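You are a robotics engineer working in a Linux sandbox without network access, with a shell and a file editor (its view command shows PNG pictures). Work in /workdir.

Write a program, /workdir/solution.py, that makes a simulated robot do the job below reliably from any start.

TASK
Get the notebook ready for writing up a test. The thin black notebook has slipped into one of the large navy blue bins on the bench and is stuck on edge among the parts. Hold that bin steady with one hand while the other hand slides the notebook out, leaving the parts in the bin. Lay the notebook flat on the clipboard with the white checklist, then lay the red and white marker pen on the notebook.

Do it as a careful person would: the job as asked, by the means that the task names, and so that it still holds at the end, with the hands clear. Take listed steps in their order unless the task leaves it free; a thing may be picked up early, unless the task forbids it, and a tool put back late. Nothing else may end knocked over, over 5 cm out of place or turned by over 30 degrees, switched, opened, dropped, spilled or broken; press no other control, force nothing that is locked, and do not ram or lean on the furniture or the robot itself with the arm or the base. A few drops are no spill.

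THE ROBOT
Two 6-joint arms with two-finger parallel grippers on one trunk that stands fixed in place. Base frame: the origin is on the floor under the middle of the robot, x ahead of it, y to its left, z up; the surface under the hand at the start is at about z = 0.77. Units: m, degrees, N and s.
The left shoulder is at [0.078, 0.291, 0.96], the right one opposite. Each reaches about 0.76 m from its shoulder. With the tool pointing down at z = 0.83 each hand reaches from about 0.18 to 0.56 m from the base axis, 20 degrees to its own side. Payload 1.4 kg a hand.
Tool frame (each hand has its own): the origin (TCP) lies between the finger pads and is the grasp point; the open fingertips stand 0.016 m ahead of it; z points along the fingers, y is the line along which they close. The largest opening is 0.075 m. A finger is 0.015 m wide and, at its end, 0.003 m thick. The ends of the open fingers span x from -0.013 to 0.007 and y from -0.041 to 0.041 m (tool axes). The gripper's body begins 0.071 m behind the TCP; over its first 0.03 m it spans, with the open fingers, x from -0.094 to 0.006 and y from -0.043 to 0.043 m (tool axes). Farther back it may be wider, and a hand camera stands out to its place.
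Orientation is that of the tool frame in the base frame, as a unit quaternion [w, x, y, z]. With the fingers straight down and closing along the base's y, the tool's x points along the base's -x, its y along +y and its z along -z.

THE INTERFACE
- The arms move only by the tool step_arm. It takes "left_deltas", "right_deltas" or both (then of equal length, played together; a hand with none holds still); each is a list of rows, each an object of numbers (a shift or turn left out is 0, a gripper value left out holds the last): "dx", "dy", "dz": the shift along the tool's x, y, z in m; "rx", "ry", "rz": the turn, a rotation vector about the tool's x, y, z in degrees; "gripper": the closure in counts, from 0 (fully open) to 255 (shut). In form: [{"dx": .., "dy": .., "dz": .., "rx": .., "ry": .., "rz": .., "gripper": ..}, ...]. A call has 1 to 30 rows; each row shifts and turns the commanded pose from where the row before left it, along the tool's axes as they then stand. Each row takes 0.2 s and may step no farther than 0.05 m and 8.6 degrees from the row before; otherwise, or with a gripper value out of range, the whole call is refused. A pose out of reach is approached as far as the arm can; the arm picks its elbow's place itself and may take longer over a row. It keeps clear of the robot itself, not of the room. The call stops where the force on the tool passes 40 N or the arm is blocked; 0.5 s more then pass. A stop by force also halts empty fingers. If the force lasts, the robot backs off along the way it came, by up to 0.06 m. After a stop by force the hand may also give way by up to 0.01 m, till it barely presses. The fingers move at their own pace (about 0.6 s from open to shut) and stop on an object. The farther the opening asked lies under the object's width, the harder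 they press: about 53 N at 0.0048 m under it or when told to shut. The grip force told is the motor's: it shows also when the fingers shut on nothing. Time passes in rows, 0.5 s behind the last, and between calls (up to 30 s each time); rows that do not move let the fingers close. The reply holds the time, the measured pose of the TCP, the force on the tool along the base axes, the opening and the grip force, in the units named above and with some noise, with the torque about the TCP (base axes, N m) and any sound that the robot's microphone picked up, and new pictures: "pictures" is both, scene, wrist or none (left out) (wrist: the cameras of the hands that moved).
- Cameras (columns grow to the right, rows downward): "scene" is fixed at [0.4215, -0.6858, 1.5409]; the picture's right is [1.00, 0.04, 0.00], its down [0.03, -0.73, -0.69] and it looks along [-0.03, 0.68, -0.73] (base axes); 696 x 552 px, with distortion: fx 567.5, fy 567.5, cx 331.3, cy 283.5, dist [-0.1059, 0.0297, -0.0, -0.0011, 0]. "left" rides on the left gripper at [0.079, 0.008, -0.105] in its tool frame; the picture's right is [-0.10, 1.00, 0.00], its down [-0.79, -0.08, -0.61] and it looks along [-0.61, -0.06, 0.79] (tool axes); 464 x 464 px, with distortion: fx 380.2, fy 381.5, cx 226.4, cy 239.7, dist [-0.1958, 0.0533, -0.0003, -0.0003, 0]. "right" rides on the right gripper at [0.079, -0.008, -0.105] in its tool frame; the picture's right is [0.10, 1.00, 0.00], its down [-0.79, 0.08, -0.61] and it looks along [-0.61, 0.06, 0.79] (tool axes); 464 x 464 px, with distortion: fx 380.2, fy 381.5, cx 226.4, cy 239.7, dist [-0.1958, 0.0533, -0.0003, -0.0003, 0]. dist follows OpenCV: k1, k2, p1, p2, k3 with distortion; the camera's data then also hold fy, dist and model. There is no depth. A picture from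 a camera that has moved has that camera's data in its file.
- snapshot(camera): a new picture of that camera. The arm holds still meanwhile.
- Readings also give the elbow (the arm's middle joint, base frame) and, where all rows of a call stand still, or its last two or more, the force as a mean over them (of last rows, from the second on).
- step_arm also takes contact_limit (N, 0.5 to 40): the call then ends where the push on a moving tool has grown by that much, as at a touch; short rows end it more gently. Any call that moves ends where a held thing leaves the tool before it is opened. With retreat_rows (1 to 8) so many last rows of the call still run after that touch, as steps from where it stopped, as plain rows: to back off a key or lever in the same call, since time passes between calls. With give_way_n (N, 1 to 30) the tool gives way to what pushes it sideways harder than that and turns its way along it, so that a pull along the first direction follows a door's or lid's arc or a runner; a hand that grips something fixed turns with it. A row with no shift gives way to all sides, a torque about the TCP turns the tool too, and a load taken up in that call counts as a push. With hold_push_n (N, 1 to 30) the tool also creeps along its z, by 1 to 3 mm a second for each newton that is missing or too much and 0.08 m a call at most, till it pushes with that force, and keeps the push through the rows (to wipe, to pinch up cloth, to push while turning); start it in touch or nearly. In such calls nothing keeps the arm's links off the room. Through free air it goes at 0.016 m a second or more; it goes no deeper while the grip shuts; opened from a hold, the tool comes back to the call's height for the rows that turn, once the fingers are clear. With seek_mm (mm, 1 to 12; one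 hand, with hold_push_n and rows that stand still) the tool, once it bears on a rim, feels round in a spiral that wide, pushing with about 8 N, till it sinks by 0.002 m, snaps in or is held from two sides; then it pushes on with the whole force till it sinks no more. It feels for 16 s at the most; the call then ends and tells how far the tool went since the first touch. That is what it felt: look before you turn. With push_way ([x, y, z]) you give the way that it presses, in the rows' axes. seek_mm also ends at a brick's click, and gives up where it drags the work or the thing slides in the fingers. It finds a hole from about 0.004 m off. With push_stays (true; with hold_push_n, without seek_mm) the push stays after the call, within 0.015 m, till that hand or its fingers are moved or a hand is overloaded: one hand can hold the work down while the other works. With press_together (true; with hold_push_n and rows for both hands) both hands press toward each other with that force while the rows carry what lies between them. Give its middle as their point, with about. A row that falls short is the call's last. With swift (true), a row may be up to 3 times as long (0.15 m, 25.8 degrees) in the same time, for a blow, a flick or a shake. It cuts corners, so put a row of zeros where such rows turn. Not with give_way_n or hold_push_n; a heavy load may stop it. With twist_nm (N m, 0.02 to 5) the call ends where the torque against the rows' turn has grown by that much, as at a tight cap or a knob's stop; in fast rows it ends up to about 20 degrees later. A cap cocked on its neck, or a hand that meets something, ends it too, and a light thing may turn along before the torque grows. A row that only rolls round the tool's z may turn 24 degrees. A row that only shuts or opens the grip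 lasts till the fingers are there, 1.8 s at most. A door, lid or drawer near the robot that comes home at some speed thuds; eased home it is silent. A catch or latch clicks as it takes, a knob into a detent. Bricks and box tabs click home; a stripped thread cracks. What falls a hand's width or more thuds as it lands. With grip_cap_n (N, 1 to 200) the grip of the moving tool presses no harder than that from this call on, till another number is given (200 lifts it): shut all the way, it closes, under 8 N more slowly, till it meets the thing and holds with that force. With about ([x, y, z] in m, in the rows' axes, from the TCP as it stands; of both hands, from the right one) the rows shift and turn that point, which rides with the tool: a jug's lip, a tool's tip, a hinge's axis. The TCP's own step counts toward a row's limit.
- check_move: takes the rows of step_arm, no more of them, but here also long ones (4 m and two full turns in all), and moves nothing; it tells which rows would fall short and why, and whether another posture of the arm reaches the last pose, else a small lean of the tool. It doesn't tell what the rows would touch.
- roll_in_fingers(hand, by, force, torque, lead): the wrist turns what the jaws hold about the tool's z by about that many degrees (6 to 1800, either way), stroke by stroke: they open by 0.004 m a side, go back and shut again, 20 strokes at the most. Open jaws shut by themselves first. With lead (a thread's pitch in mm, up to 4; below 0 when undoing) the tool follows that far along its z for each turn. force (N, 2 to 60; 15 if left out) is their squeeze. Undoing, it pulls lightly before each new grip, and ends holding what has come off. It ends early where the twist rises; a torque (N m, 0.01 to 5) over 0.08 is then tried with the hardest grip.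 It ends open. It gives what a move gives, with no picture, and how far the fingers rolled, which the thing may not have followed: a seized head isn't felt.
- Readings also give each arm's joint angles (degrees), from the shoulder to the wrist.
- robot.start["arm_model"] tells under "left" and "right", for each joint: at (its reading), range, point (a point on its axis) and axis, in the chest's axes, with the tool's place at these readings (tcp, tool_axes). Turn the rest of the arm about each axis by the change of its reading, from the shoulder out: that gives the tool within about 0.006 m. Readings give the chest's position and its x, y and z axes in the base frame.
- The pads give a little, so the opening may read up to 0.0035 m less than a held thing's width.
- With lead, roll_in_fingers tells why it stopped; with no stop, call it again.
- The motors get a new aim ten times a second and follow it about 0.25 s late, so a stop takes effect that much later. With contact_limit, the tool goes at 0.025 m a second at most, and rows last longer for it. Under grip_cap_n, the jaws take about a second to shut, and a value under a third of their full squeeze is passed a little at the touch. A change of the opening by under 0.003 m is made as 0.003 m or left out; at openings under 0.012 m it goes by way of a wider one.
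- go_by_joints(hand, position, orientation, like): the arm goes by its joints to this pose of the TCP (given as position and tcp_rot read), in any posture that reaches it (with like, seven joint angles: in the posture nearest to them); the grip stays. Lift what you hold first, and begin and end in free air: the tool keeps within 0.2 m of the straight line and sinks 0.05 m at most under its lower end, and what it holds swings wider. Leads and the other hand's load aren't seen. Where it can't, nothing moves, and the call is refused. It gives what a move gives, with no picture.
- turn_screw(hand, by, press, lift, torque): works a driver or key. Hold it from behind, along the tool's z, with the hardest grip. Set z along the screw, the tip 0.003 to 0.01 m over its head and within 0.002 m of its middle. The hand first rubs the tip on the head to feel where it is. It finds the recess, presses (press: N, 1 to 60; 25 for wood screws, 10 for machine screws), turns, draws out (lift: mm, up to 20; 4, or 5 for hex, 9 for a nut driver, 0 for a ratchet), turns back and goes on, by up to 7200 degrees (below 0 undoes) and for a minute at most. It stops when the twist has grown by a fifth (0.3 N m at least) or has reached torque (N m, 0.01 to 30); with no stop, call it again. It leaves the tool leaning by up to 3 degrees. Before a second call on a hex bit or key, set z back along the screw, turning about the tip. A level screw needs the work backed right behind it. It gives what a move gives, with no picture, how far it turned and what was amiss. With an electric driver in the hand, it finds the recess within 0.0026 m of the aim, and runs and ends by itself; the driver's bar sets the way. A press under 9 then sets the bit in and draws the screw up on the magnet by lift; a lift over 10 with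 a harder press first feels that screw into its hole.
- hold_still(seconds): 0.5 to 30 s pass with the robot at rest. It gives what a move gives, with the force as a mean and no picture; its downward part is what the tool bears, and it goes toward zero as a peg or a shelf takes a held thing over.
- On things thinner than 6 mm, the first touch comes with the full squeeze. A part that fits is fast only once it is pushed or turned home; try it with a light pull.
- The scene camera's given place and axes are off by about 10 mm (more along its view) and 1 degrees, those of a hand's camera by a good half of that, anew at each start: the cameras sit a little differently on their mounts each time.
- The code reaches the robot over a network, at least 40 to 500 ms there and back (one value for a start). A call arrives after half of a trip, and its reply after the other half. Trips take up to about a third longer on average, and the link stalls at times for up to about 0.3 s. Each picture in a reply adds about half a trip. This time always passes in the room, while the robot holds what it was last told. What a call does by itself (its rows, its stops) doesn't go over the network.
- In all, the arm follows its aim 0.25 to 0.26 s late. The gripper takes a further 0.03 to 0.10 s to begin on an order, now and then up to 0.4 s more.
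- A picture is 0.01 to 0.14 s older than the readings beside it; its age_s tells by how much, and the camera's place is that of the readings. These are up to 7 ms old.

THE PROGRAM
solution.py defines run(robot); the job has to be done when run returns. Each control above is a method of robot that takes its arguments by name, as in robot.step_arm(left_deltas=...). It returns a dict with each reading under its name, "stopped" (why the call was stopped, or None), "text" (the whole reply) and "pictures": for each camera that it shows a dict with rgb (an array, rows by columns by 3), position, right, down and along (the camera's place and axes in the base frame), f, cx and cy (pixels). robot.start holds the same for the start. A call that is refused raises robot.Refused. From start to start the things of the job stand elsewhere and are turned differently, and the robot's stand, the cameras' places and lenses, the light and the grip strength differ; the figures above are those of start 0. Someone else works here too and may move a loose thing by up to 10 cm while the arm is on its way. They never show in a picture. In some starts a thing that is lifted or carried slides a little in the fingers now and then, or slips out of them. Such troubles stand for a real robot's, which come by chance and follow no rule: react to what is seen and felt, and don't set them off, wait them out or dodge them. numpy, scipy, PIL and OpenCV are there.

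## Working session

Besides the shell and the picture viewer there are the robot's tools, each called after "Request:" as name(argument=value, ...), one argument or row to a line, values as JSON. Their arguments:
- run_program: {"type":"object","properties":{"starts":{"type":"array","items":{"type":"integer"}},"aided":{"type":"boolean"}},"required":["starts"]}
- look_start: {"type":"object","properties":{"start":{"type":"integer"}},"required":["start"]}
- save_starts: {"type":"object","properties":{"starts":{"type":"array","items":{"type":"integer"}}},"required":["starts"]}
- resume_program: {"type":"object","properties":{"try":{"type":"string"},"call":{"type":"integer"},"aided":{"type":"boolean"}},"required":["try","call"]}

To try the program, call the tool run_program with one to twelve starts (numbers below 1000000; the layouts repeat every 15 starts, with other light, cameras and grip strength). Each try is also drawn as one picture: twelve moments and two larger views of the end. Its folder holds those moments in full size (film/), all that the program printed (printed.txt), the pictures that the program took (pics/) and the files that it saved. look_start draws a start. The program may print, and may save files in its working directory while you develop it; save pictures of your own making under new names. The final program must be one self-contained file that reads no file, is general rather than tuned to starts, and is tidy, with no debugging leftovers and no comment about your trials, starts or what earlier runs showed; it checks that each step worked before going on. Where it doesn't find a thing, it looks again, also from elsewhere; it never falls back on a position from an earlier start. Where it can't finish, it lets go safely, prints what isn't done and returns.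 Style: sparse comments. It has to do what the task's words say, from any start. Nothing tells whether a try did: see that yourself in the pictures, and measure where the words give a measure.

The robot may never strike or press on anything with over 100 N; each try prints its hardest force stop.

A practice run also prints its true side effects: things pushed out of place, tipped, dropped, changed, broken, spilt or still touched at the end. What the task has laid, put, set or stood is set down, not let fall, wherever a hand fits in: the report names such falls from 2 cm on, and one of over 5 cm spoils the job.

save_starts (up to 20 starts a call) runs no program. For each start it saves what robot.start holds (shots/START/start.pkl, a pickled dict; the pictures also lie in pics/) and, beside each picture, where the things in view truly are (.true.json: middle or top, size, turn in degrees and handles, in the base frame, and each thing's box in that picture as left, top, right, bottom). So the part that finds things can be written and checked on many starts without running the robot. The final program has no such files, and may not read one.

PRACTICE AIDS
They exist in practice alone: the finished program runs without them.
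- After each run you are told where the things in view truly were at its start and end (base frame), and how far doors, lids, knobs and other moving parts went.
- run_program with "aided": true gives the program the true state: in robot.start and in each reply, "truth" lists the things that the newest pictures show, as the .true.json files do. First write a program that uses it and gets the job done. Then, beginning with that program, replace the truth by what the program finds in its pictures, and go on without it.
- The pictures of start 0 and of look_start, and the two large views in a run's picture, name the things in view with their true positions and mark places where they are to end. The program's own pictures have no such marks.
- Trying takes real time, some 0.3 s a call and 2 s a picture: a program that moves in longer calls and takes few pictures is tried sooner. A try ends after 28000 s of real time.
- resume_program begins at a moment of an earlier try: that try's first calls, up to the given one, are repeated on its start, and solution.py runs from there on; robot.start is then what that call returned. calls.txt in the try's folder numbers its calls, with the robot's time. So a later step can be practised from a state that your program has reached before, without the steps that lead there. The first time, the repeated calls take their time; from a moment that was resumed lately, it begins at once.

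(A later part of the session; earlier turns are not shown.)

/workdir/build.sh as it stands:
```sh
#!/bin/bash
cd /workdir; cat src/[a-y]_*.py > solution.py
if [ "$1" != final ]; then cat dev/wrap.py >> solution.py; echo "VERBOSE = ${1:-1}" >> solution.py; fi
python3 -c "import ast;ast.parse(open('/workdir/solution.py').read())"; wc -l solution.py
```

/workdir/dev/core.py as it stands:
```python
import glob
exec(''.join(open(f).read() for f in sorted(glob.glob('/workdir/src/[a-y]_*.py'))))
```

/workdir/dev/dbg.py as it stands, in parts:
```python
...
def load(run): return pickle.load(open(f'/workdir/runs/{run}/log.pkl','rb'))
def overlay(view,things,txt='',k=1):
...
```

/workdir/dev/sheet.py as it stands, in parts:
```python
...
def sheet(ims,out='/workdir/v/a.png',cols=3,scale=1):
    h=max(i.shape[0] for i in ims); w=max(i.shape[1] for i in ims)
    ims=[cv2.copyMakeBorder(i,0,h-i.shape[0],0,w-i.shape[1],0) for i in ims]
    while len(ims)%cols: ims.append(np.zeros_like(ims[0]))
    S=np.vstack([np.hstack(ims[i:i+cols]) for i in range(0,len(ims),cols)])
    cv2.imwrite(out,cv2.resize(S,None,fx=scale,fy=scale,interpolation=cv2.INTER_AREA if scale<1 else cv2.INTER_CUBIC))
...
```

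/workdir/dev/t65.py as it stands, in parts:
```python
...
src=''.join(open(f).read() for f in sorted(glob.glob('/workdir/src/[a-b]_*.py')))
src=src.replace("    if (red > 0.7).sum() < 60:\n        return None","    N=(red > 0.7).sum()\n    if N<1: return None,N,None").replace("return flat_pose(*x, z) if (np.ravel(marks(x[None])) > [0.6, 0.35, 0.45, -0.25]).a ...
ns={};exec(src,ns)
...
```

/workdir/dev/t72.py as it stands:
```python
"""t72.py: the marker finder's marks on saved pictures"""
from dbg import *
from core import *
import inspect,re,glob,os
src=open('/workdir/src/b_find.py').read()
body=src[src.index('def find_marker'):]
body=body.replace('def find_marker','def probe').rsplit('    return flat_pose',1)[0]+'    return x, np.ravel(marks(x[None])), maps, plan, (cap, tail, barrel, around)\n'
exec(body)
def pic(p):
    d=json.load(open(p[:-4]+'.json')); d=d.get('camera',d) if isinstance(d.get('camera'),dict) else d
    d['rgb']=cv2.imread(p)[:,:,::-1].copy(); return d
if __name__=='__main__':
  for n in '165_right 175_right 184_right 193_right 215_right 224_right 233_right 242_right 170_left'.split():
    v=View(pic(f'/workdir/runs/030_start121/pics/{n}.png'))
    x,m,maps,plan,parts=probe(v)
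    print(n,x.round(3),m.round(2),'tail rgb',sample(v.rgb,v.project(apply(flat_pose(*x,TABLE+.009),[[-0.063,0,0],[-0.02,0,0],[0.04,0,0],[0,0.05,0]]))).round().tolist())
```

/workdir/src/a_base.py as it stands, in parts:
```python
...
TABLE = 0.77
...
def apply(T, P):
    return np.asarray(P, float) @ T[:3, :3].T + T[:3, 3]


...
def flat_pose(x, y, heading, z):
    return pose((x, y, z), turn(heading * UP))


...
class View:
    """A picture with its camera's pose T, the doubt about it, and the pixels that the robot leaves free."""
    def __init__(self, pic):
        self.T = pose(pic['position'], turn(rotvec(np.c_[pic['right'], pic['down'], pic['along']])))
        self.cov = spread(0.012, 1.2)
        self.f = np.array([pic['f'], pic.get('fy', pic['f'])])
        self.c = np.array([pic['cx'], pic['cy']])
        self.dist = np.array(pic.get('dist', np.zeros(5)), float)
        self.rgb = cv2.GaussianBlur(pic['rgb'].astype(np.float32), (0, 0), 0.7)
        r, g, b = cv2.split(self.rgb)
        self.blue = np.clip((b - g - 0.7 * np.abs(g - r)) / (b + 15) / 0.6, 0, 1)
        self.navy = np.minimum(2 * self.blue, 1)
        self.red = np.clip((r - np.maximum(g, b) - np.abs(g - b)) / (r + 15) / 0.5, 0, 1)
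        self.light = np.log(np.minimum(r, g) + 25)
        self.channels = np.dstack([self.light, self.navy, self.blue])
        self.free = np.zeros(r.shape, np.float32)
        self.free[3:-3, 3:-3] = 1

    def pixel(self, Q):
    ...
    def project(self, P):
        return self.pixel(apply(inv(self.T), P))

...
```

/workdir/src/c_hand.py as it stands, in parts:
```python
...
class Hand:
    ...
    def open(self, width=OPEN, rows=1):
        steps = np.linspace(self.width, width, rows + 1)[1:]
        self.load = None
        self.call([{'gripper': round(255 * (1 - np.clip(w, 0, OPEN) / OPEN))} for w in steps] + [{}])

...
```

```bash
cd /workdir/dev; cat > t73.py <<'EOF'
"""t73.py: marker marks with and without white balance over saved pictures"""
from t72 import *
from multiprocessing import Pool
cv2.setNumThreads(1)
def balance(v):
    white=v.rgb[v.light>=np.percentile(v.light,90)].mean(0)
    r,g,b=cv2.split(v.rgb*(white.mean()/white))
    v.red=np.clip((r-np.maximum(g,b)-np.abs(g-b))/(r+15)/0.5,0,1)
def one(p):
    try: v=View(pic(p))
    except Exception as e: return None
    out=[]
    for k in range(2):
        if k: balance(v)
        r=probe(v); out.append(None if r is None else (r[0],r[1]))
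    return p,out
if __name__=='__main__':
    seen={}
    for d in sorted(glob.glob('/workdir/runs/0[2-3]*_start*')): seen[d.split('start')[-1]]=d
    files=[p for d in seen.values() for p in sorted(glob.glob(d+'/pics/*.png'))[-9:]]
    print(len(seen),len(files))
    with Pool(2) as P: R=[r for r in P.map(one,files,8) if r]
    pickle.dump(R,open('marks.pkl','wb'))
EOF
time OMP_NUM_THREADS=1 timeout 560 python3 t73.py
```

```text
77 693
real	1m46.308s
user	2m44.250s
sys	0m11.127s
```

```bash
cd /workdir/dev; cat > t74.py <<'EOF'
from t72 import *
R=pickle.load(open('marks.pkl','rb'))
ok=lambda o:o is not None and (o[1][[0,2,3]]>[0.6,0.45,-0.25]).all()
for k in range(2):
    T=np.array([o[k][1] for p,o in R if ok(o[k]) and 'scene' not in p])
    print('balanced' if k else 'plain',len(T),'tail histogram',np.histogram(T[:,1],np.arange(0,1.01,.05))[0])
    G=T[T[:,1]>.35]; print(' percentiles 0,1,5,50\n',np.percentile(G,[0,1,5,50],axis=0).round(2))
sel=[(p,o) for p,o in R if ok(o[1]) and 0.08<o[1][1][1]<0.42]
print(len(sel),'lost by balance:',[(p[14:],o[1][1].round(2)) for p,o in R if ok(o[0]) and o[0][1][1]>.35 and not(ok(o[1]) and o[1][1][1]>.35)])
ims=[]
for p,o in sorted(sel,key=lambda s:s[1][1][1][1])[::max(1,len(sel)//24)][:28]:
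    v=View(pic(p)); im=cv2.imread(p); x,m=o[1]
    a,b=v.project(apply(flat_pose(*x,TABLE+.009),[[-.0675,0,0],[.0675,0,0]])).astype(int)
    cv2.circle(im,tuple(map(int,a)),7,(0,255,0),2); cv2.circle(im,tuple(map(int,b)),7,(255,255,0),2)
    im=cv2.resize(im,(464,464)); cv2.putText(im,f"{p.split('start')[-1].replace('/pics','')[:9]} {o[0][1][1] if o[0] else 0:.2f}>{m[1]:.2f}",(4,450),0,1.1,(0,255,255),2); ims.append(im)
sheet(ims,cols=7,scale=0.42)
EOF
python3 t74.py; cp ../v/a.png ../v/c.png
```

```text
plain 445 tail histogram [149   5   4   9   2   1   5   4   3   5   6  18  54  47  52  39  18  12  11   1]
 percentiles 0,1,5,50
 [[ 0.6   0.36  0.87 -0.19]
 [ 0.64  0.39  0.91 -0.17]
 [ 0.68  0.51  0.94 -0.14]
 [ 0.87  0.7   0.98 -0.06]]
balanced 446 tail histogram [153   2   7   7   3   1   2   2   5   5   5  12  34  67  48  44  20  14  13   2]
 percentiles 0,1,5,50
 [[ 0.6   0.38  0.9  -0.2 ]
 [ 0.65  0.42  0.91 -0.17]
 [ 0.7   0.51  0.94 -0.14]
 [ 0.88  0.71  0.97 -0.06]]
27 lost by balance: [('027_start102/pics/117_right.png', array([ 0.96,  0.  ,  0.98, -0.09])), ('029_start114/pics/204_right.png', array([ 0.95,  0.  ,  0.88, -0.02]))]
```

View /workdir/v/c.png

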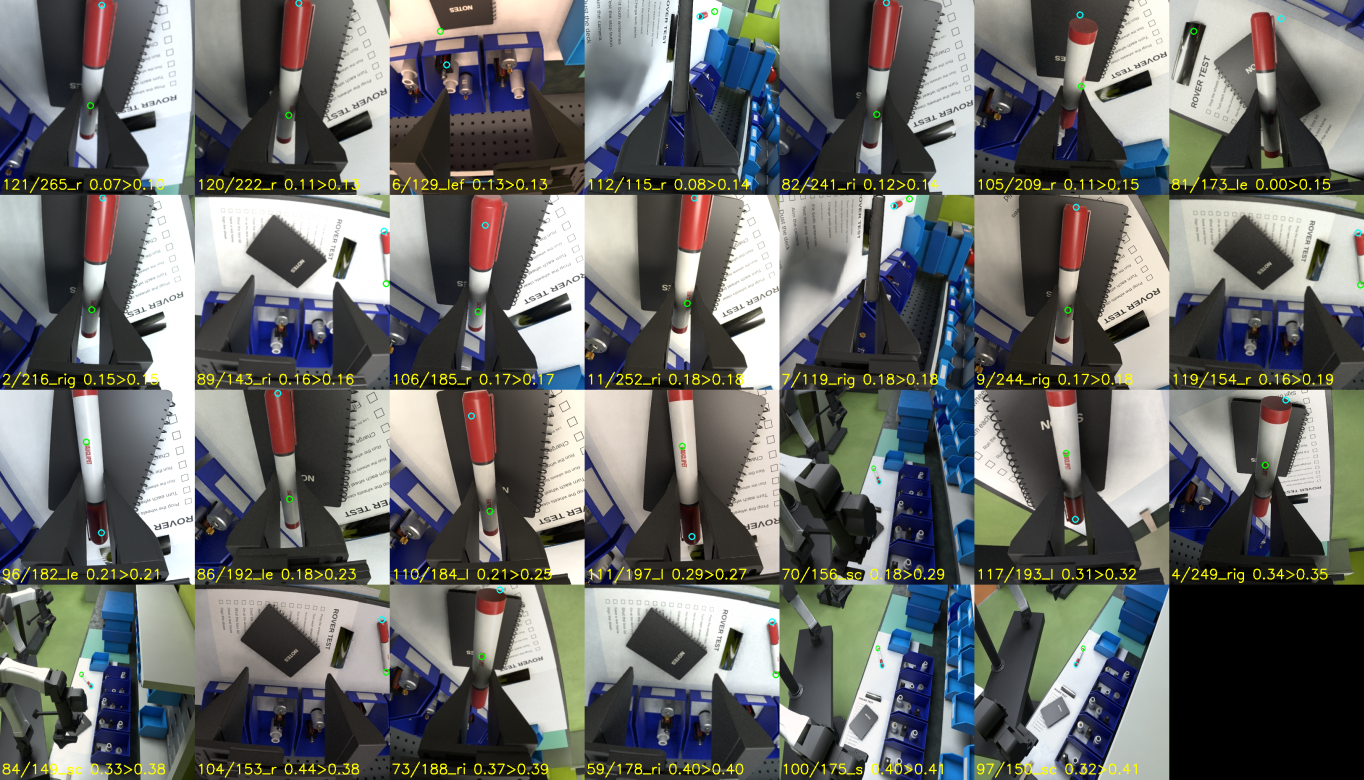

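```bash
cd /workdir; python3 - <<'EOF'
p='src/a_base.py'; s=open(p).read()
old="""        self.red = np.clip((r - np.maximum(g, b) - np.abs(g - b)) / (r + 15) / 0.5, 0, 1)
        self.light = np.log(np.minimum(r, g) + 25)
"""
new="""        self.light = np.log(np.minimum(r, g) + 25)
        white = self.rgb[self.light >= np.percentile(self.light, 90)].mean(0) + 1
        r, g, b = cv2.split(self.rgb * (white.mean() / white))
        self.red = np.clip((r - np.maximum(g, b) - np.abs(g - b)) / (r + 15) / 0.5, 0, 1)
"""
assert old in s; open(p,'w').write(s.replace(old,new))
p='src/b_find.py'; s=open(p).read()
old="[0.6, 0.35, 0.45, -0.25]"; assert old in s
open(p,'w').write(s.replace(old,"[0.6, 0.25, 0.45, -0.25]"))
EOF
cd dev; python3 t72.py | cut -c1-62; cat > t75.py <<'EOF'
"""t75.py: marks on the close views before a grasp, as they are and with more blur and colour cast"""
from t72 import *
from multiprocessing import Pool
cv2.setNumThreads(1)
def one(d):
    out=[]
    try: K=pickle.load(open(d+'/looks.pkl','rb')); L=pickle.load(open(d+'/log.pkl','rb'))
    except Exception: return out
    for k in [k for k in K if k['stack'][:2]==['take_marker','look']][:1]:
        row=[]
        for blur,cast,gain in ((0,(1,1,1),1),(1.5,(.88,1,1.12),.8),(1.5,(1.12,1,.88),.8),(1.5,(.95,1.08,.95),.6),(1,(1,1,1),1.35)):
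            p=dict(L[k['i']]['pictures'][k['hand']]); im=p['rgb'].astype(np.float32)
            if blur: im=cv2.GaussianBlur(im,(0,0),blur)
            p['rgb']=np.clip(im*cast*gain,0,255).astype(np.uint8)
            v=View(p); v.T=k['T']; v.free=k['free'].astype(np.float32)
            r=probe(v); row.append(np.full(4,-1.) if r is None else r[1])
        out.append((d[14:],np.array(row)))
    return out
if __name__=='__main__':
    seen={}
    for d in sorted(glob.glob('/workdir/runs/0[0-2]*_start*')):
        if int(d[14:17])>=12 and os.path.exists(d+'/looks.pkl'): seen[d.split('start')[-1]]=d
    with Pool(2) as P: R=sum(P.map(one,seen.values()),[])
    A=np.array([r for _,r in R]); print(len(A))
    for j in range(5):
        bad=[(R[i][0],A[i,j].round(2)) for i in range(len(A)) if not (A[i,j]>[0.6,0.25,0.45,-0.25]).all()]
        print(j,'min',A[:,j].min(0).round(2),'5%',np.percentile(A[:,j],5,axis=0).round(2),'median',np.median(A[:,j],0).round(2),len(bad),bad[:4])
EOF
OMP_NUM_THREADS=1 timeout 560 python3 t75.py
```

```text
165_right [0.397 0.072 3.043] [ 0.97  0.42  0.97 -0.05] tail r
175_right [0.397 0.072 3.047] [ 0.97  0.45  0.96 -0.05] tail r
184_right [0.397 0.072 3.047] [ 0.97  0.43  0.97 -0.06] tail r
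193_right [0.397 0.071 3.048] [ 0.97  0.45  0.97 -0.05] tail r
215_right [0.397 0.071 3.046] [ 0.97  0.46  0.96 -0.05] tail r
224_right [0.397 0.072 3.047] [ 0.97  0.45  0.96 -0.05] tail r
233_right [0.397 0.072 3.04 ] [ 0.97  0.44  0.97 -0.05] tail r
242_right [0.398 0.072 3.049] [ 0.97  0.5   0.96 -0.05] tail r
170_left [ 0.405  0.064 -3.088] [ 0.97  0.63  0.97 -0.03] tail
87
0 min [ 0.43  0.44  0.89 -0.11] 5% [ 0.78  0.56  0.93 -0.08] median [ 0.9   0.73  0.97 -0.02] 2 [('015_start15', array([ 0.43,  0.96,  0.89, -0.07])), ('015_start26', array([ 0.5 ,  0.91,  0.94, -0.11]))]
1 min [ 0.42  0.37  0.91 -0.11] 5% [ 0.76  0.49  0.96 -0.08] median [ 0.89  0.71  0.97 -0.02] 2 [('015_start15', array([ 0.42,  0.94,  0.91, -0.06])), ('015_start26', array([ 0.49,  0.88,  0.95, -0.11]))]
2 min [ 0.43  0.38  0.9  -0.11] 5% [ 0.76  0.5   0.95 -0.08] median [ 0.89  0.72  0.97 -0.02] 2 [('015_start15', array([ 0.43,  0.94,  0.9 , -0.06])), ('015_start26', array([ 0.5 ,  0.87,  0.95, -0.11]))]
3 min [ 0.42  0.36  0.92 -0.11] 5% [ 0.73  0.47  0.97 -0.08] median [ 0.88  0.7   0.97 -0.02] 2 [('015_start15', array([ 0.42,  0.89,  0.92, -0.06])), ('015_start26', array([ 0.49,  0.81,  0.97, -0.11]))]
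4 min [ 0.43  0.39  0.89 -0.12] 5% [ 0.74  0.5   0.94 -0.08] median [ 0.9   0.71  0.98 -0.02] 2 [('015_start15', array([ 0.43,  0.96,  0.89, -0.07])), ('015_start26', array([ 0.47,  0.92,  0.94, -0.1 ]))]
```

```bash
cd /workdir/dev; cat > t76.py <<'EOF'
from t72 import *
rows=[]
seen={}
for d in sorted(glob.glob('/workdir/runs/0[0-2]*_start*')):
    if int(d[14:17])>=12 and os.path.exists(d+'/looks.pkl'): seen[d.split('start')[-1]]=d
for d in seen.values():
    K=pickle.load(open(d+'/looks.pkl','rb')); L=pickle.load(open(d+'/log.pkl','rb'))
    for k in [k for k in K if k['stack'][:2]==['take_marker','look']][:1]:
        v=View(L[k['i']]['pictures'][k['hand']]); v.T=k['T']; v.free=k['free'].astype(np.float32)
        r=probe(v); im=overlay(v,[],f"{d[14:]} {r[1][0]:.2f}")
        for q in v.project(apply(flat_pose(*r[0],TABLE+.009),np.c_[r[4][0],np.zeros(len(r[4][0]))])).astype(int): cv2.circle(im,tuple(map(int,q)),1,(0,255,0),-1)
        rows.append((r[1][0],im))
rows.sort(key=lambda r:r[0]); sheet([r[1] for r in rows[:8]],cols=4,scale=.7)
EOF
python3 t76.py; cp ../v/a.png ../v/d.png
```

```text
(no output)
```

View /workdir/v/d.png

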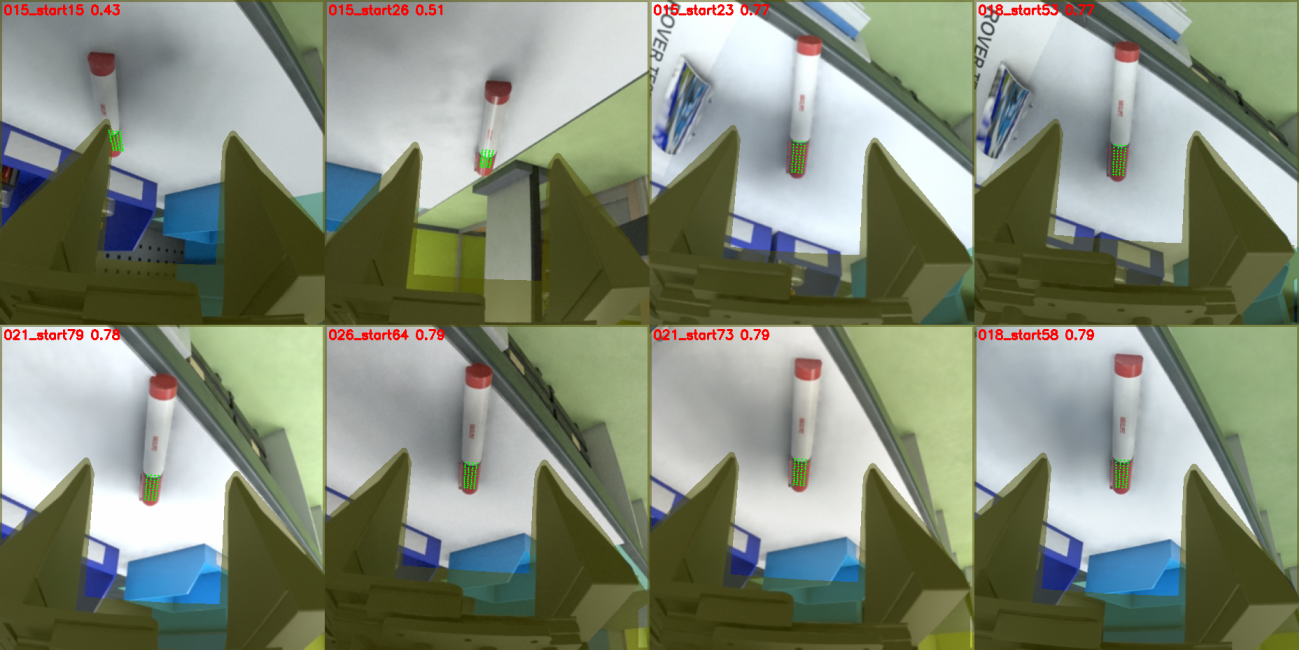

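```bash
cd /workdir; ./build.sh final; md5sum solution.py; grep -cE "pickle|VERBOSE|truth" solution.py
```

```text
1479 solution.py
8b2e2b07e8d279d36e97448fee15dbab  solution.py
0
```

Request:
run_program(
  starts=[121],
)

```text
start 121: the program ran to its end; ended at 278 s after 182 calls; force stops 0; side effects: none; picture: runs/031_start121/film.png
truly, at the start (base frame, m): large navy bin middle [0.714, 0.065, 0.82], turned -116.0 degrees; notebook middle [0.687, 0.088, 0.836], turned -98.0 degrees; clipboard middle [0.355, -0.168, 0.779], turned -26.0 degrees; marker pen middle [0.395, 0.065, 0.779], turned 178.0 degrees; small motor middle [0.502, -0.233, 0.811], turned -116.0 degrees; nylon bush middle [0.56, -0.111, 0.811], turned -116.0 degrees; small solenoid middle [0.552, -0.255, 0.811], turned -116.0 degrees; small solenoid middle [0.433, -0.377, 0.811], turned -116.0 degrees; small solenoid middle [0.595, -0.038, 0.811], turned -116.0 degrees; small motor middle [0.6, -0.155, 0.811], turned -116.0 degrees; large navy bin middle [0.552, -0.273, 0.82], turned -116.0 degrees; large navy bin middle [0.606, -0.161, 0.82], turned -116.0 degrees; small motor middle [0.654, 0.084, 0.811], turned -116.0 degrees; nylon bush middle [0.489, -0.387, 0.811], turned -116.0 degrees; nylon bush middle [0.645, -0.062, 0.811], turned -116.0 degrees; nylon bush middle [0.598, -0.287, 0.811], turned -116.0 degrees
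truly, at the end (base frame, m): large navy bin middle [0.714, 0.064, 0.82], turned -115.0 degrees; notebook middle [0.348, -0.162, 0.78], turned -59.0 degrees; clipboard middle [0.355, -0.168, 0.779], turned -26.0 degrees; marker pen middle [0.341, -0.168, 0.796], turned -150.0 degrees; wooden strip middle [0.23, -0.48, 0.775], turned -116.0 degrees; small solenoid middle [0.433, -0.377, 0.811], turned -116.0 degrees; nylon bush middle [0.489, -0.387, 0.811], turned -116.0 degrees; large navy bin middle [0.498, -0.386, 0.82], turned -116.0 degrees; small motor middle [0.537, -0.415, 0.811], turned -116.0 degrees; small motor middle [0.502, -0.233, 0.811], turned -116.0 degrees; small solenoid middle [0.552, -0.255, 0.811], turned -116.0 degrees; large navy bin middle [0.552, -0.273, 0.82], turned -116.0 degrees; small sky blue bin middle [0.634, -0.496, 1.074], turned -116.0 degrees; nylon bush middle [0.598, -0.287, 0.811], turned -116.0 degrees
truly, parts that move: top workshop drawer slides from 0 (shut) to 400 (open) mm: 0 at the start, 0 to 0 on the way, 0 at the end
Done.
```

Request:
run_program(
  starts=[129,130,131,132,133,134,135,136,137,138,139,140],
)

```text
start 129: the program ran to its end; ended at 344 s after 183 calls; force stops 0; side effects: none; picture: runs/032_start129/film.png
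truly, at the start (base frame, m): large navy bin middle [0.714, 0.065, 0.82], turned -116.0 degrees; notebook middle [0.687, 0.088, 0.836], turned -98.0 degrees; clipboard middle [0.355, -0.168, 0.779], turned -26.0 degrees; marker pen middle [0.512, 0.152, 0.779], turned -74.0 degrees; small motor middle [0.502, -0.233, 0.811], turned -116.0 degrees; nylon bush middle [0.56, -0.111, 0.811], turned -116.0 degrees; small solenoid middle [0.433, -0.377, 0.811], turned -116.0 degrees; small solenoid middle [0.552, -0.255, 0.811], turned -116.0 degrees; small solenoid middle [0.595, -0.038, 0.811], turned -116.0 degrees; small motor middle [0.6, -0.155, 0.811], turned -116.0 degrees; large navy bin middle [0.552, -0.273, 0.82], turned -116.0 degrees; large navy bin middle [0.606, -0.161, 0.82], turned -116.0 degrees; nylon bush middle [0.489, -0.387, 0.811], turned -116.0 degrees; large navy bin middle [0.498, -0.386, 0.82], turned -116.0 degrees; nylon bush middle [0.598, -0.287, 0.811], turned -116.0 degrees; nylon bush middle [0.645, -0.062, 0.811], turned -116.0 degrees
truly, at the end (base frame, m): large navy bin middle [0.715, 0.064, 0.82], turned -115.0 degrees; notebook middle [0.352, -0.171, 0.78], turned -56.0 degrees; clipboard middle [0.355, -0.168, 0.779], turned -26.0 degrees; marker pen middle [0.361, -0.179, 0.796], turned -146.0 degrees; wooden strip middle [0.23, -0.48, 0.775], turned -116.0 degrees; small solenoid middle [0.433, -0.377, 0.811], turned -116.0 degrees; nylon bush middle [0.489, -0.387, 0.811], turned -116.0 degrees; large navy bin middle [0.498, -0.386, 0.82], turned -116.0 degrees; small motor middle [0.537, -0.415, 0.811], turned -116.0 degrees; small motor middle [0.502, -0.233, 0.811], turned -116.0 degrees; small solenoid middle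 [0.552, -0.255, 0.811], turned -116.0 degrees; large navy bin middle [0.552, -0.273, 0.82], turned -116.0 degrees; small sky blue bin middle [0.634, -0.496, 1.074], turned -116.0 degrees; nylon bush middle [0.598, -0.287, 0.811], turned -116.0 degrees
truly, parts that move: top workshop drawer slides from 0 (shut) to 400 (open) mm: 0 at the start, 0 to 0 on the way, 0 at the end
Trouble: the notebook has slid in the fingers
Done.

start 130: the program ran to its end; ended at 331 s after 170 calls; force stops 0; side effects: none; picture: runs/032_start130/film.png
truly, at the start (base frame, m): large navy bin middle [0.714, 0.065, 0.82], turned -116.0 degrees; notebook middle [0.687, 0.088, 0.836], turned -98.0 degrees; clipboard middle [0.355, -0.168, 0.779], turned -26.0 degrees; marker pen middle [0.497, 0.198, 0.779], turned -87.0 degrees; small solenoid middle [0.433, -0.377, 0.811], turned -116.0 degrees; small motor middle [0.502, -0.232, 0.811], turned -116.0 degrees; nylon bush middle [0.489, -0.387, 0.811], turned -116.0 degrees; large navy bin middle [0.499, -0.386, 0.82], turned -116.0 degrees; small solenoid middle [0.552, -0.255, 0.811], turned -116.0 degrees; large navy bin middle [0.553, -0.273, 0.82], turned -116.0 degrees; small motor middle [0.537, -0.415, 0.811], turned -116.0 degrees; nylon bush middle [0.598, -0.287, 0.811], turned -116.0 degrees; nylon bush middle [0.56, -0.111, 0.811], turned -116.0 degrees; small motor middle [0.6, -0.155, 0.811], turned -116.0 degrees; wooden strip middle [0.23, -0.48, 0.775], turned -115.0 degrees; large navy bin middle [0.606, -0.16, 0.82], turned -116.0 degrees
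truly, at the end (base frame, m): large navy bin middle [0.715, 0.065, 0.82], turned -116.0 degrees; notebook middle [0.36, -0.166, 0.78], turned -62.0 degrees; clipboard middle [0.355, -0.168, 0.779], turned -25.0 degrees; marker pen middle [0.361, -0.168, 0.796], turned -152.0 degrees; wooden strip middle [0.23, -0.48, 0.775], turned -115.0 degrees; small solenoid middle [0.433, -0.377, 0.811], turned -116.0 degrees; nylon bush middle [0.489, -0.387, 0.811], turned -116.0 degrees; large navy bin middle [0.499, -0.386, 0.82], turned -116.0 degrees; small motor middle [0.537, -0.415, 0.811], turned -116.0 degrees; small motor middle [0.502, -0.232, 0.811], turned -116.0 degrees; small sky blue bin middle [0.634, -0.496, 1.074], turned -116.0 degrees; small solenoid middle [0.552, -0.255, 0.811], turned -116.0 degrees; large navy bin middle [0.553, -0.273, 0.82], turned -116.0 degrees; nylon bush middle [0.598, -0.287, 0.811], turned -116.0 degrees
truly, parts that move: top workshop drawer slides from 0 (shut) to 400 (open) mm: 0 at the start, 0 to 0 on the way, 0 at the end
Done.

start 131: the program ran to its end; ended at 363 s after 183 calls; force stops 0; side effects: none; picture: runs/032_start131/film.png
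truly, at the start (base frame, m): large navy bin middle [0.714, 0.065, 0.82], turned -116.0 degrees; notebook middle [0.687, 0.088, 0.836], turned -98.0 degrees; clipboard middle [0.355, -0.168, 0.779], turned -26.0 degrees; marker pen middle [0.436, 0.143, 0.779], turned 89.0 degrees; small motor middle [0.502, -0.233, 0.811], turned -116.0 degrees; nylon bush middle [0.56, -0.111, 0.811], turned -116.0 degrees; small solenoid middle [0.595, -0.038, 0.811], turned -116.0 degrees; small solenoid middle [0.552, -0.255, 0.811], turned -116.0 degrees; small solenoid middle [0.433, -0.377, 0.811], turned -116.0 degrees; small motor middle [0.6, -0.155, 0.811], turned -116.0 degrees; large navy bin middle [0.552, -0.273, 0.82], turned -116.0 degrees; large navy bin middle [0.606, -0.161, 0.82], turned -116.0 degrees; nylon bush middle [0.489, -0.387, 0.811], turned -116.0 degrees; nylon bush middle [0.645, -0.062, 0.811], turned -116.0 degrees; nylon bush middle [0.598, -0.287, 0.811], turned -116.0 degrees; large navy bin middle [0.498, -0.386, 0.82], turned -116.0 degrees
truly, at the end (base frame, m): large navy bin middle [0.714, 0.065, 0.82], turned -116.0 degrees; notebook middle [0.354, -0.165, 0.78], turned -63.0 degrees; clipboard middle [0.355, -0.168, 0.779], turned -26.0 degrees; marker pen middle [0.356, -0.169, 0.795], turned -168.0 degrees; wooden strip middle [0.23, -0.48, 0.775], turned -116.0 degrees; small solenoid middle [0.433, -0.377, 0.811], turned -116.0 degrees; nylon bush middle [0.489, -0.387, 0.811], turned -116.0 degrees; large navy bin middle [0.498, -0.386, 0.82], turned -116.0 degrees; small motor middle [0.537, -0.415, 0.811], turned -116.0 degrees; small motor middle [0.502, -0.233, 0.811], turned -116.0 degrees; small solenoid middle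 [0.552, -0.255, 0.811], turned -116.0 degrees; large navy bin middle [0.552, -0.273, 0.82], turned -116.0 degrees; small sky blue bin middle [0.634, -0.496, 1.074], turned -116.0 degrees; nylon bush middle [0.598, -0.287, 0.811], turned -116.0 degrees
truly, parts that move: top workshop drawer slides from 0 (shut) to 400 (open) mm: 0 at the start, 0 to 0 on the way, 0 at the end
Done.

start 132: the program ran to its end; ended at 393 s after 229 calls; force stops 0; side effects: none; picture: runs/032_start132/film.png
truly, at the start (base frame, m): large navy bin middle [0.714, 0.065, 0.82], turned -116.0 degrees; notebook middle [0.687, 0.088, 0.836], turned -98.0 degrees; clipboard middle [0.355, -0.168, 0.779], turned -26.0 degrees; marker pen middle [0.516, 0.08, 0.779], turned 6.0 degrees; small motor middle [0.502, -0.233, 0.811], turned -116.0 degrees; nylon bush middle [0.56, -0.111, 0.811], turned -116.0 degrees; small solenoid middle [0.595, -0.038, 0.811], turned -116.0 degrees; small solenoid middle [0.552, -0.255, 0.811], turned -116.0 degrees; small motor middle [0.6, -0.155, 0.811], turned -116.0 degrees; small solenoid middle [0.433, -0.377, 0.811], turned -116.0 degrees; large navy bin middle [0.552, -0.273, 0.82], turned -116.0 degrees; large navy bin middle [0.606, -0.161, 0.82], turned -116.0 degrees; small motor middle [0.654, 0.084, 0.811], turned -116.0 degrees; nylon bush middle [0.645, -0.062, 0.811], turned -116.0 degrees
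truly, at the end (base frame, m): large navy bin middle [0.714, 0.064, 0.82], turned -116.0 degrees; notebook middle [0.358, -0.173, 0.78], turned -52.0 degrees; clipboard middle [0.355, -0.168, 0.779], turned -26.0 degrees; marker pen middle [0.36, -0.179, 0.796], turned -143.0 degrees; wooden strip middle [0.23, -0.48, 0.775], turned -116.0 degrees; small solenoid middle [0.433, -0.377, 0.811], turned -116.0 degrees; nylon bush middle [0.489, -0.387, 0.811], turned -116.0 degrees; large navy bin middle [0.498, -0.386, 0.82], turned -116.0 degrees; small motor middle [0.537, -0.415, 0.811], turned -116.0 degrees; small motor middle [0.502, -0.233, 0.811], turned -116.0 degrees; small sky blue bin middle [0.634, -0.496, 1.074], turned -116.0 degrees; large navy bin middle [0.552, -0.273, 0.82], turned -116.0 degrees; small solenoid middle [0.552, -0.255, 0.811], turned -116.0 degrees; nylon bush middle [0.598, -0.287, 0.811], turned -116.0 degrees
truly, parts that move: top workshop drawer slides from 0 (shut) to 400 (open) mm: 0 at the start, 0 to 0 on the way, 0 at the end
Trouble: the notebook has slid in the fingers
Trouble: the left hand does not hold its load
Done.

start 133: the program ran to its end; ended at 357 s after 188 calls; force stops 0; side effects: none; picture: runs/032_start133/film.png
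truly, at the start (base frame, m): large navy bin middle [0.714, 0.065, 0.82], turned -116.0 degrees; notebook middle [0.687, 0.088, 0.836], turned -98.0 degrees; clipboard middle [0.355, -0.168, 0.779], turned -26.0 degrees; marker pen middle [0.426, 0.098, 0.779], turned 28.0 degrees; small motor middle [0.502, -0.233, 0.811], turned -116.0 degrees; nylon bush middle [0.56, -0.111, 0.811], turned -116.0 degrees; small solenoid middle [0.433, -0.377, 0.811], turned -116.0 degrees; small solenoid middle [0.552, -0.255, 0.811], turned -116.0 degrees; small solenoid middle [0.595, -0.038, 0.811], turned -116.0 degrees; small motor middle [0.6, -0.155, 0.811], turned -116.0 degrees; large navy bin middle [0.552, -0.273, 0.82], turned -116.0 degrees; nylon bush middle [0.489, -0.387, 0.811], turned -116.0 degrees; large navy bin middle [0.606, -0.161, 0.82], turned -116.0 degrees; large navy bin middle [0.498, -0.386, 0.82], turned -116.0 degrees; nylon bush middle [0.598, -0.287, 0.811], turned -116.0 degrees; nylon bush middle [0.645, -0.062, 0.811], turned -116.0 degrees
truly, at the end (base frame, m): large navy bin middle [0.714, 0.063, 0.82], turned -115.0 degrees; notebook middle [0.357, -0.182, 0.78], turned -66.0 degrees; clipboard middle [0.355, -0.168, 0.779], turned -26.0 degrees; marker pen middle [0.359, -0.186, 0.796], turned 23.0 degrees; wooden strip middle [0.23, -0.48, 0.775], turned -116.0 degrees; small solenoid middle [0.433, -0.377, 0.811], turned -116.0 degrees; nylon bush middle [0.489, -0.387, 0.811], turned -116.0 degrees; large navy bin middle [0.498, -0.386, 0.82], turned -116.0 degrees; small motor middle [0.537, -0.415, 0.811], turned -116.0 degrees; small motor middle [0.502, -0.233, 0.811], turned -116.0 degrees; small solenoid middle [0.552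, -0.255, 0.811], turned -116.0 degrees; large navy bin middle [0.552, -0.273, 0.82], turned -116.0 degrees; small sky blue bin middle [0.634, -0.496, 1.074], turned -116.0 degrees; nylon bush middle [0.598, -0.287, 0.811], turned -116.0 degrees
truly, parts that move: top workshop drawer slides from 0 (shut) to 400 (open) mm: 0 at the start, 0 to 0 on the way, 0 at the end
Trouble: the notebook has slid in the fingers
Done.

start 134: the program ran to its end; ended at 344 s after 214 calls; force stops 0; side effects: none; picture: runs/032_start134/film.png
truly, at the start (base frame, m): large navy bin middle [0.714, 0.065, 0.82], turned -116.0 degrees; notebook middle [0.687, 0.088, 0.836], turned -98.0 degrees; clipboard middle [0.355, -0.168, 0.779], turned -26.0 degrees; marker pen middle [0.442, 0.056, 0.779], turned -174.0 degrees; small motor middle [0.502, -0.233, 0.811], turned -116.0 degrees; nylon bush middle [0.56, -0.111, 0.811], turned -116.0 degrees; small solenoid middle [0.595, -0.038, 0.811], turned -116.0 degrees; small solenoid middle [0.552, -0.255, 0.811], turned -116.0 degrees; small motor middle [0.6, -0.155, 0.811], turned -116.0 degrees; small solenoid middle [0.433, -0.377, 0.811], turned -116.0 degrees; large navy bin middle [0.606, -0.161, 0.82], turned -116.0 degrees; large navy bin middle [0.552, -0.273, 0.82], turned -116.0 degrees; nylon bush middle [0.645, -0.062, 0.811], turned -116.0 degrees
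truly, at the end (base frame, m): large navy bin middle [0.714, 0.064, 0.82], turned -115.0 degrees; notebook middle [0.351, -0.169, 0.78], turned -60.0 degrees; clipboard middle [0.355, -0.168, 0.779], turned -26.0 degrees; marker pen middle [0.351, -0.18, 0.796], turned -149.0 degrees; wooden strip middle [0.23, -0.48, 0.775], turned -116.0 degrees; small solenoid middle [0.433, -0.377, 0.811], turned -116.0 degrees; nylon bush middle [0.489, -0.387, 0.811], turned -116.0 degrees; large navy bin middle [0.498, -0.386, 0.82], turned -116.0 degrees; small motor middle [0.537, -0.415, 0.811], turned -116.0 degrees; small motor middle [0.502, -0.233, 0.811], turned -116.0 degrees; small sky blue bin middle [0.634, -0.496, 1.074], turned -116.0 degrees; large navy bin middle [0.552, -0.273, 0.82], turned -116.0 degrees; small solenoid middle [0.552, -0.255, 0.811], turned -116.0 degrees; nylon bush middle [0.598, -0.287, 0.811], turned -116.0 degrees
truly, parts that move: top workshop drawer slides from 0 (shut) to 400 (open) mm: 0 at the start, 0 to 0 on the way, 0 at the end
Trouble: the right hand does not hold its load
Done.

start 135: the program ran to its end; ended at 304 s after 173 calls; force stops 0; side effects: none; picture: runs/032_start135/film.png
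truly, at the start (base frame, m): large navy bin middle [0.714, 0.065, 0.82], turned -116.0 degrees; notebook middle [0.687, 0.088, 0.836], turned -98.0 degrees; clipboard middle [0.355, -0.168, 0.779], turned -26.0 degrees; marker pen middle [0.458, 0.092, 0.779], turned 16.0 degrees; small motor middle [0.502, -0.233, 0.811], turned -116.0 degrees; nylon bush middle [0.56, -0.111, 0.811], turned -116.0 degrees; small solenoid middle [0.433, -0.377, 0.811], turned -116.0 degrees; small solenoid middle [0.552, -0.255, 0.811], turned -116.0 degrees; small solenoid middle [0.595, -0.038, 0.811], turned -116.0 degrees; small motor middle [0.6, -0.155, 0.811], turned -116.0 degrees; large navy bin middle [0.552, -0.273, 0.82], turned -116.0 degrees; large navy bin middle [0.606, -0.161, 0.82], turned -116.0 degrees; nylon bush middle [0.489, -0.387, 0.811], turned -116.0 degrees; small motor middle [0.654, 0.084, 0.811], turned -116.0 degrees; large navy bin middle [0.498, -0.386, 0.82], turned -116.0 degrees; nylon bush middle [0.645, -0.062, 0.811], turned -116.0 degrees
truly, at the end (base frame, m): large navy bin middle [0.714, 0.065, 0.82], turned -115.0 degrees; notebook middle [0.358, -0.168, 0.78], turned -59.0 degrees; clipboard middle [0.355, -0.168, 0.779], turned -26.0 degrees; marker pen middle [0.365, -0.174, 0.796], turned -150.0 degrees; wooden strip middle [0.23, -0.48, 0.775], turned -116.0 degrees; small solenoid middle [0.433, -0.377, 0.811], turned -116.0 degrees; nylon bush middle [0.489, -0.387, 0.811], turned -116.0 degrees; large navy bin middle [0.498, -0.386, 0.82], turned -116.0 degrees; small motor middle [0.537, -0.415, 0.811], turned -116.0 degrees; small motor middle [0.502, -0.233, 0.811], turned -116.0 degrees; small solenoid middle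 [0.552, -0.255, 0.811], turned -116.0 degrees; large navy bin middle [0.552, -0.273, 0.82], turned -116.0 degrees; small sky blue bin middle [0.634, -0.496, 1.074], turned -116.0 degrees; nylon bush middle [0.598, -0.287, 0.811], turned -116.0 degrees
truly, parts that move: top workshop drawer slides from 0 (shut) to 400 (open) mm: 0 at the start, 0 to 0 on the way, 0 at the end
Done.

start 136: the program ran to its end; ended at 314 s after 163 calls; force stops 0; side effects: none; picture: runs/032_start136/film.png
truly, at the start (base frame, m): large navy bin middle [0.714, 0.065, 0.82], turned -116.0 degrees; notebook middle [0.687, 0.088, 0.836], turned -98.0 degrees; clipboard middle [0.355, -0.168, 0.779], turned -26.0 degrees; marker pen middle [0.395, 0.065, 0.779], turned 178.0 degrees; small motor middle [0.502, -0.232, 0.811], turned -116.0 degrees; nylon bush middle [0.56, -0.111, 0.811], turned -116.0 degrees; small solenoid middle [0.433, -0.377, 0.811], turned -116.0 degrees; small solenoid middle [0.552, -0.255, 0.811], turned -116.0 degrees; small solenoid middle [0.595, -0.038, 0.811], turned -116.0 degrees; small motor middle [0.6, -0.155, 0.811], turned -116.0 degrees; large navy bin middle [0.553, -0.273, 0.82], turned -116.0 degrees; nylon bush middle [0.489, -0.387, 0.811], turned -116.0 degrees; large navy bin middle [0.606, -0.16, 0.82], turned -116.0 degrees; small motor middle [0.654, 0.084, 0.811], turned -116.0 degrees; large navy bin middle [0.499, -0.386, 0.82], turned -116.0 degrees; nylon bush middle [0.598, -0.287, 0.811], turned -116.0 degrees
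truly, at the end (base frame, m): large navy bin middle [0.715, 0.064, 0.82], turned -116.0 degrees; notebook middle [0.359, -0.166, 0.78], turned -71.0 degrees; clipboard middle [0.355, -0.168, 0.779], turned -25.0 degrees; marker pen middle [0.354, -0.17, 0.796], turned -161.0 degrees; wooden strip middle [0.23, -0.48, 0.775], turned -115.0 degrees; small solenoid middle [0.433, -0.377, 0.811], turned -116.0 degrees; nylon bush middle [0.489, -0.387, 0.811], turned -116.0 degrees; large navy bin middle [0.499, -0.386, 0.82], turned -116.0 degrees; small motor middle [0.537, -0.415, 0.811], turned -116.0 degrees; small motor middle [0.502, -0.232, 0.811], turned -116.0 degrees; small solenoid middle [0.552, -0.255, 0.811], turned -116.0 degrees; large navy bin middle [0.553, -0.273, 0.82], turned -116.0 degrees; small sky blue bin middle [0.634, -0.496, 1.074], turned -116.0 degrees; nylon bush middle [0.598, -0.287, 0.811], turned -116.0 degrees
truly, parts that move: top workshop drawer slides from 0 (shut) to 400 (open) mm: 0 at the start, 0 to 0 on the way, 0 at the end
Done.

start 137: the program ran to its end; ended at 271 s after 174 calls; force stops 0; side effects: none; picture: runs/032_start137/film.png
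truly, at the start (base frame, m): large navy bin middle [0.714, 0.065, 0.82], turned -116.0 degrees; notebook middle [0.687, 0.088, 0.836], turned -98.0 degrees; clipboard middle [0.355, -0.168, 0.779], turned -26.0 degrees; marker pen middle [0.463, 0.13, 0.779], turned -36.0 degrees; small motor middle [0.502, -0.233, 0.811], turned -116.0 degrees; nylon bush middle [0.56, -0.111, 0.811], turned -116.0 degrees; small solenoid middle [0.433, -0.377, 0.811], turned -116.0 degrees; small solenoid middle [0.552, -0.255, 0.811], turned -116.0 degrees; small solenoid middle [0.595, -0.038, 0.811], turned -116.0 degrees; small motor middle [0.6, -0.155, 0.811], turned -116.0 degrees; large navy bin middle [0.552, -0.273, 0.82], turned -116.0 degrees; large navy bin middle [0.606, -0.161, 0.82], turned -116.0 degrees; small motor middle [0.654, 0.084, 0.811], turned -116.0 degrees; nylon bush middle [0.489, -0.387, 0.811], turned -116.0 degrees; nylon bush middle [0.645, -0.062, 0.811], turned -116.0 degrees; large navy bin middle [0.498, -0.386, 0.82], turned -116.0 degrees
truly, at the end (base frame, m): large navy bin middle [0.714, 0.064, 0.82], turned -116.0 degrees; notebook middle [0.336, -0.163, 0.78], turned -80.0 degrees; clipboard middle [0.355, -0.168, 0.779], turned -26.0 degrees; marker pen middle [0.34, -0.163, 0.796], turned -170.0 degrees; wooden strip middle [0.23, -0.48, 0.775], turned -116.0 degrees; small solenoid middle [0.433, -0.377, 0.811], turned -116.0 degrees; nylon bush middle [0.489, -0.387, 0.811], turned -116.0 degrees; large navy bin middle [0.498, -0.386, 0.82], turned -116.0 degrees; small motor middle [0.537, -0.415, 0.811], turned -116.0 degrees; small motor middle [0.502, -0.233, 0.811], turned -116.0 degrees; small solenoid middle [0.552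, -0.255, 0.811], turned -116.0 degrees; large navy bin middle [0.552, -0.273, 0.82], turned -116.0 degrees; small sky blue bin middle [0.634, -0.496, 1.074], turned -116.0 degrees; nylon bush middle [0.598, -0.287, 0.811], turned -116.0 degrees
truly, parts that move: top workshop drawer slides from 0 (shut) to 400 (open) mm: 0 at the start, 0 to 0 on the way, 0 at the end
Done.

start 138: the program ran to its end; ended at 358 s after 214 calls; force stops 0; side effects: none; picture: runs/032_start138/film.png
truly, at the start (base frame, m): large navy bin middle [0.714, 0.065, 0.82], turned -116.0 degrees; notebook middle [0.687, 0.088, 0.836], turned -98.0 degrees; clipboard middle [0.355, -0.168, 0.779], turned -26.0 degrees; marker pen middle [0.464, 0.191, 0.779], turned 29.0 degrees; small motor middle [0.502, -0.232, 0.811], turned -116.0 degrees; nylon bush middle [0.56, -0.111, 0.811], turned -116.0 degrees; small solenoid middle [0.433, -0.377, 0.811], turned -116.0 degrees; small solenoid middle [0.552, -0.255, 0.811], turned -116.0 degrees; small solenoid middle [0.595, -0.038, 0.811], turned -116.0 degrees; small motor middle [0.6, -0.155, 0.811], turned -116.0 degrees; large navy bin middle [0.553, -0.273, 0.82], turned -116.0 degrees; nylon bush middle [0.489, -0.387, 0.811], turned -116.0 degrees; large navy bin middle [0.606, -0.16, 0.82], turned -116.0 degrees; large navy bin middle [0.499, -0.386, 0.82], turned -116.0 degrees; nylon bush middle [0.598, -0.287, 0.811], turned -116.0 degrees; nylon bush middle [0.645, -0.062, 0.811], turned -116.0 degrees
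truly, at the end (base frame, m): large navy bin middle [0.715, 0.066, 0.82], turned -115.0 degrees; notebook middle [0.352, -0.167, 0.78], turned -55.0 degrees; clipboard middle [0.355, -0.168, 0.779], turned -26.0 degrees; marker pen middle [0.353, -0.17, 0.796], turned 36.0 degrees; wooden strip middle [0.23, -0.48, 0.775], turned -115.0 degrees; small solenoid middle [0.433, -0.377, 0.811], turned -116.0 degrees; nylon bush middle [0.489, -0.387, 0.811], turned -116.0 degrees; large navy bin middle [0.499, -0.386, 0.82], turned -116.0 degrees; small motor middle [0.537, -0.415, 0.811], turned -116.0 degrees; small motor middle [0.502, -0.232, 0.811], turned -116.0 degrees; small solenoid middle [0.552, -0.255, 0.811], turned -116.0 degrees; large navy bin middle [0.553, -0.273, 0.82], turned -116.0 degrees; small sky blue bin middle [0.634, -0.496, 1.074], turned -116.0 degrees; nylon bush middle [0.598, -0.287, 0.811], turned -116.0 degrees
truly, parts that move: top workshop drawer slides from 0 (shut) to 400 (open) mm: 0 at the start, 0 to 0 on the way, 0 at the end
Trouble: the notebook has slid in the fingers
Trouble: the left arm was stopped: stopped in row 2 (left hand): the held thing left the tool; the commanded pose is now the measured one
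Done.

start 139: the program ran to its end; ended at 275 s after 176 calls; force stops 0; side effects: none; picture: runs/032_start139/film.png
truly, at the start (base frame, m): large navy bin middle [0.714, 0.065, 0.82], turned -116.0 degrees; notebook middle [0.687, 0.088, 0.836], turned -98.0 degrees; clipboard middle [0.355, -0.168, 0.779], turned -26.0 degrees; marker pen middle [0.424, 0.115, 0.779], turned 20.0 degrees; small motor middle [0.502, -0.233, 0.811], turned -116.0 degrees; nylon bush middle [0.56, -0.111, 0.811], turned -116.0 degrees; small solenoid middle [0.595, -0.038, 0.811], turned -116.0 degrees; small solenoid middle [0.552, -0.255, 0.811], turned -116.0 degrees; small solenoid middle [0.433, -0.377, 0.811], turned -116.0 degrees; small motor middle [0.6, -0.155, 0.811], turned -116.0 degrees; large navy bin middle [0.552, -0.273, 0.82], turned -116.0 degrees; large navy bin middle [0.606, -0.161, 0.82], turned -116.0 degrees; nylon bush middle [0.489, -0.387, 0.811], turned -116.0 degrees; nylon bush middle [0.645, -0.062, 0.811], turned -116.0 degrees
truly, at the end (base frame, m): large navy bin middle [0.715, 0.064, 0.82], turned -116.0 degrees; notebook middle [0.356, -0.166, 0.78], turned -55.0 degrees; clipboard middle [0.355, -0.168, 0.779], turned -26.0 degrees; marker pen middle [0.359, -0.169, 0.796], turned 34.0 degrees; wooden strip middle [0.23, -0.48, 0.775], turned -116.0 degrees; small solenoid middle [0.433, -0.377, 0.811], turned -116.0 degrees; nylon bush middle [0.489, -0.387, 0.811], turned -116.0 degrees; large navy bin middle [0.498, -0.386, 0.82], turned -116.0 degrees; small motor middle [0.537, -0.415, 0.811], turned -116.0 degrees; small motor middle [0.502, -0.233, 0.811], turned -116.0 degrees; small solenoid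 middle [0.552, -0.255, 0.811], turned -116.0 degrees; large navy bin middle [0.552, -0.273, 0.82], turned -116.0 degrees; small sky blue bin middle [0.634, -0.496, 1.074], turned -116.0 degrees; nylon bush middle [0.598, -0.287, 0.811], turned -116.0 degrees
truly, parts that move: top workshop drawer slides from 0 (shut) to 400 (open) mm: 0 at the start, 0 to 0 on the way, 0 at the end
Done.

start 140: the program ran to its end; ended at 317 s after 188 calls; force stops 0; side effects: none; picture: runs/032_start140/film.png
truly, at the start (base frame, m): large navy bin middle [0.714, 0.065, 0.82], turned -116.0 degrees; notebook middle [0.687, 0.088, 0.836], turned -98.0 degrees; clipboard middle [0.355, -0.168, 0.779], turned -26.0 degrees; marker pen middle [0.508, 0.286, 0.779], turned 112.0 degrees; small motor middle [0.502, -0.233, 0.811], turned -116.0 degrees; nylon bush middle [0.56, -0.111, 0.811], turned -116.0 degrees; small solenoid middle [0.595, -0.038, 0.811], turned -116.0 degrees; small solenoid middle [0.552, -0.255, 0.811], turned -116.0 degrees; small solenoid middle [0.433, -0.377, 0.811], turned -116.0 degrees; small motor middle [0.6, -0.155, 0.811], turned -116.0 degrees; large navy bin middle [0.552, -0.273, 0.82], turned -116.0 degrees; large navy bin middle [0.606, -0.161, 0.82], turned -116.0 degrees; nylon bush middle [0.645, -0.062, 0.811], turned -116.0 degrees; nylon bush middle [0.489, -0.387, 0.811], turned -116.0 degrees; small motor middle [0.654, 0.084, 0.811], turned -116.0 degrees
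truly, at the end (base frame, m): large navy bin middle [0.715, 0.065, 0.82], turned -116.0 degrees; notebook middle [0.347, -0.174, 0.78], turned -65.0 degrees; clipboard middle [0.355, -0.168, 0.779], turned -26.0 degrees; marker pen middle [0.357, -0.181, 0.796], turned 56.0 degrees; wooden strip middle [0.23, -0.48, 0.775], turned -116.0 degrees; small solenoid middle [0.433, -0.377, 0.811], turned -116.0 degrees; nylon bush middle [0.489, -0.387, 0.811], turned -116.0 degrees; large navy bin middle [0.498, -0.386, 0.82], turned -116.0 degrees; small motor middle [0.537, -0.415, 0.811], turned -116.0 degrees; small motor middle [0.502, -0.233, 0.811], turned -116.0 degrees; small solenoid middle [0.552, -0.255, 0.811], turned -116.0 degrees; large navy bin middle [0.552, -0.273, 0.82], turned -116.0 degrees; small sky blue bin middle [0.634, -0.496, 1.074], turned -116.0 degrees; nylon bush middle [0.598, -0.287, 0.811], turned -116.0 degrees
truly, parts that move: top workshop drawer slides from 0 (shut) to 400 (open) mm: 0 at the start, 0 to 0 on the way, 0 at the end
Done.
```

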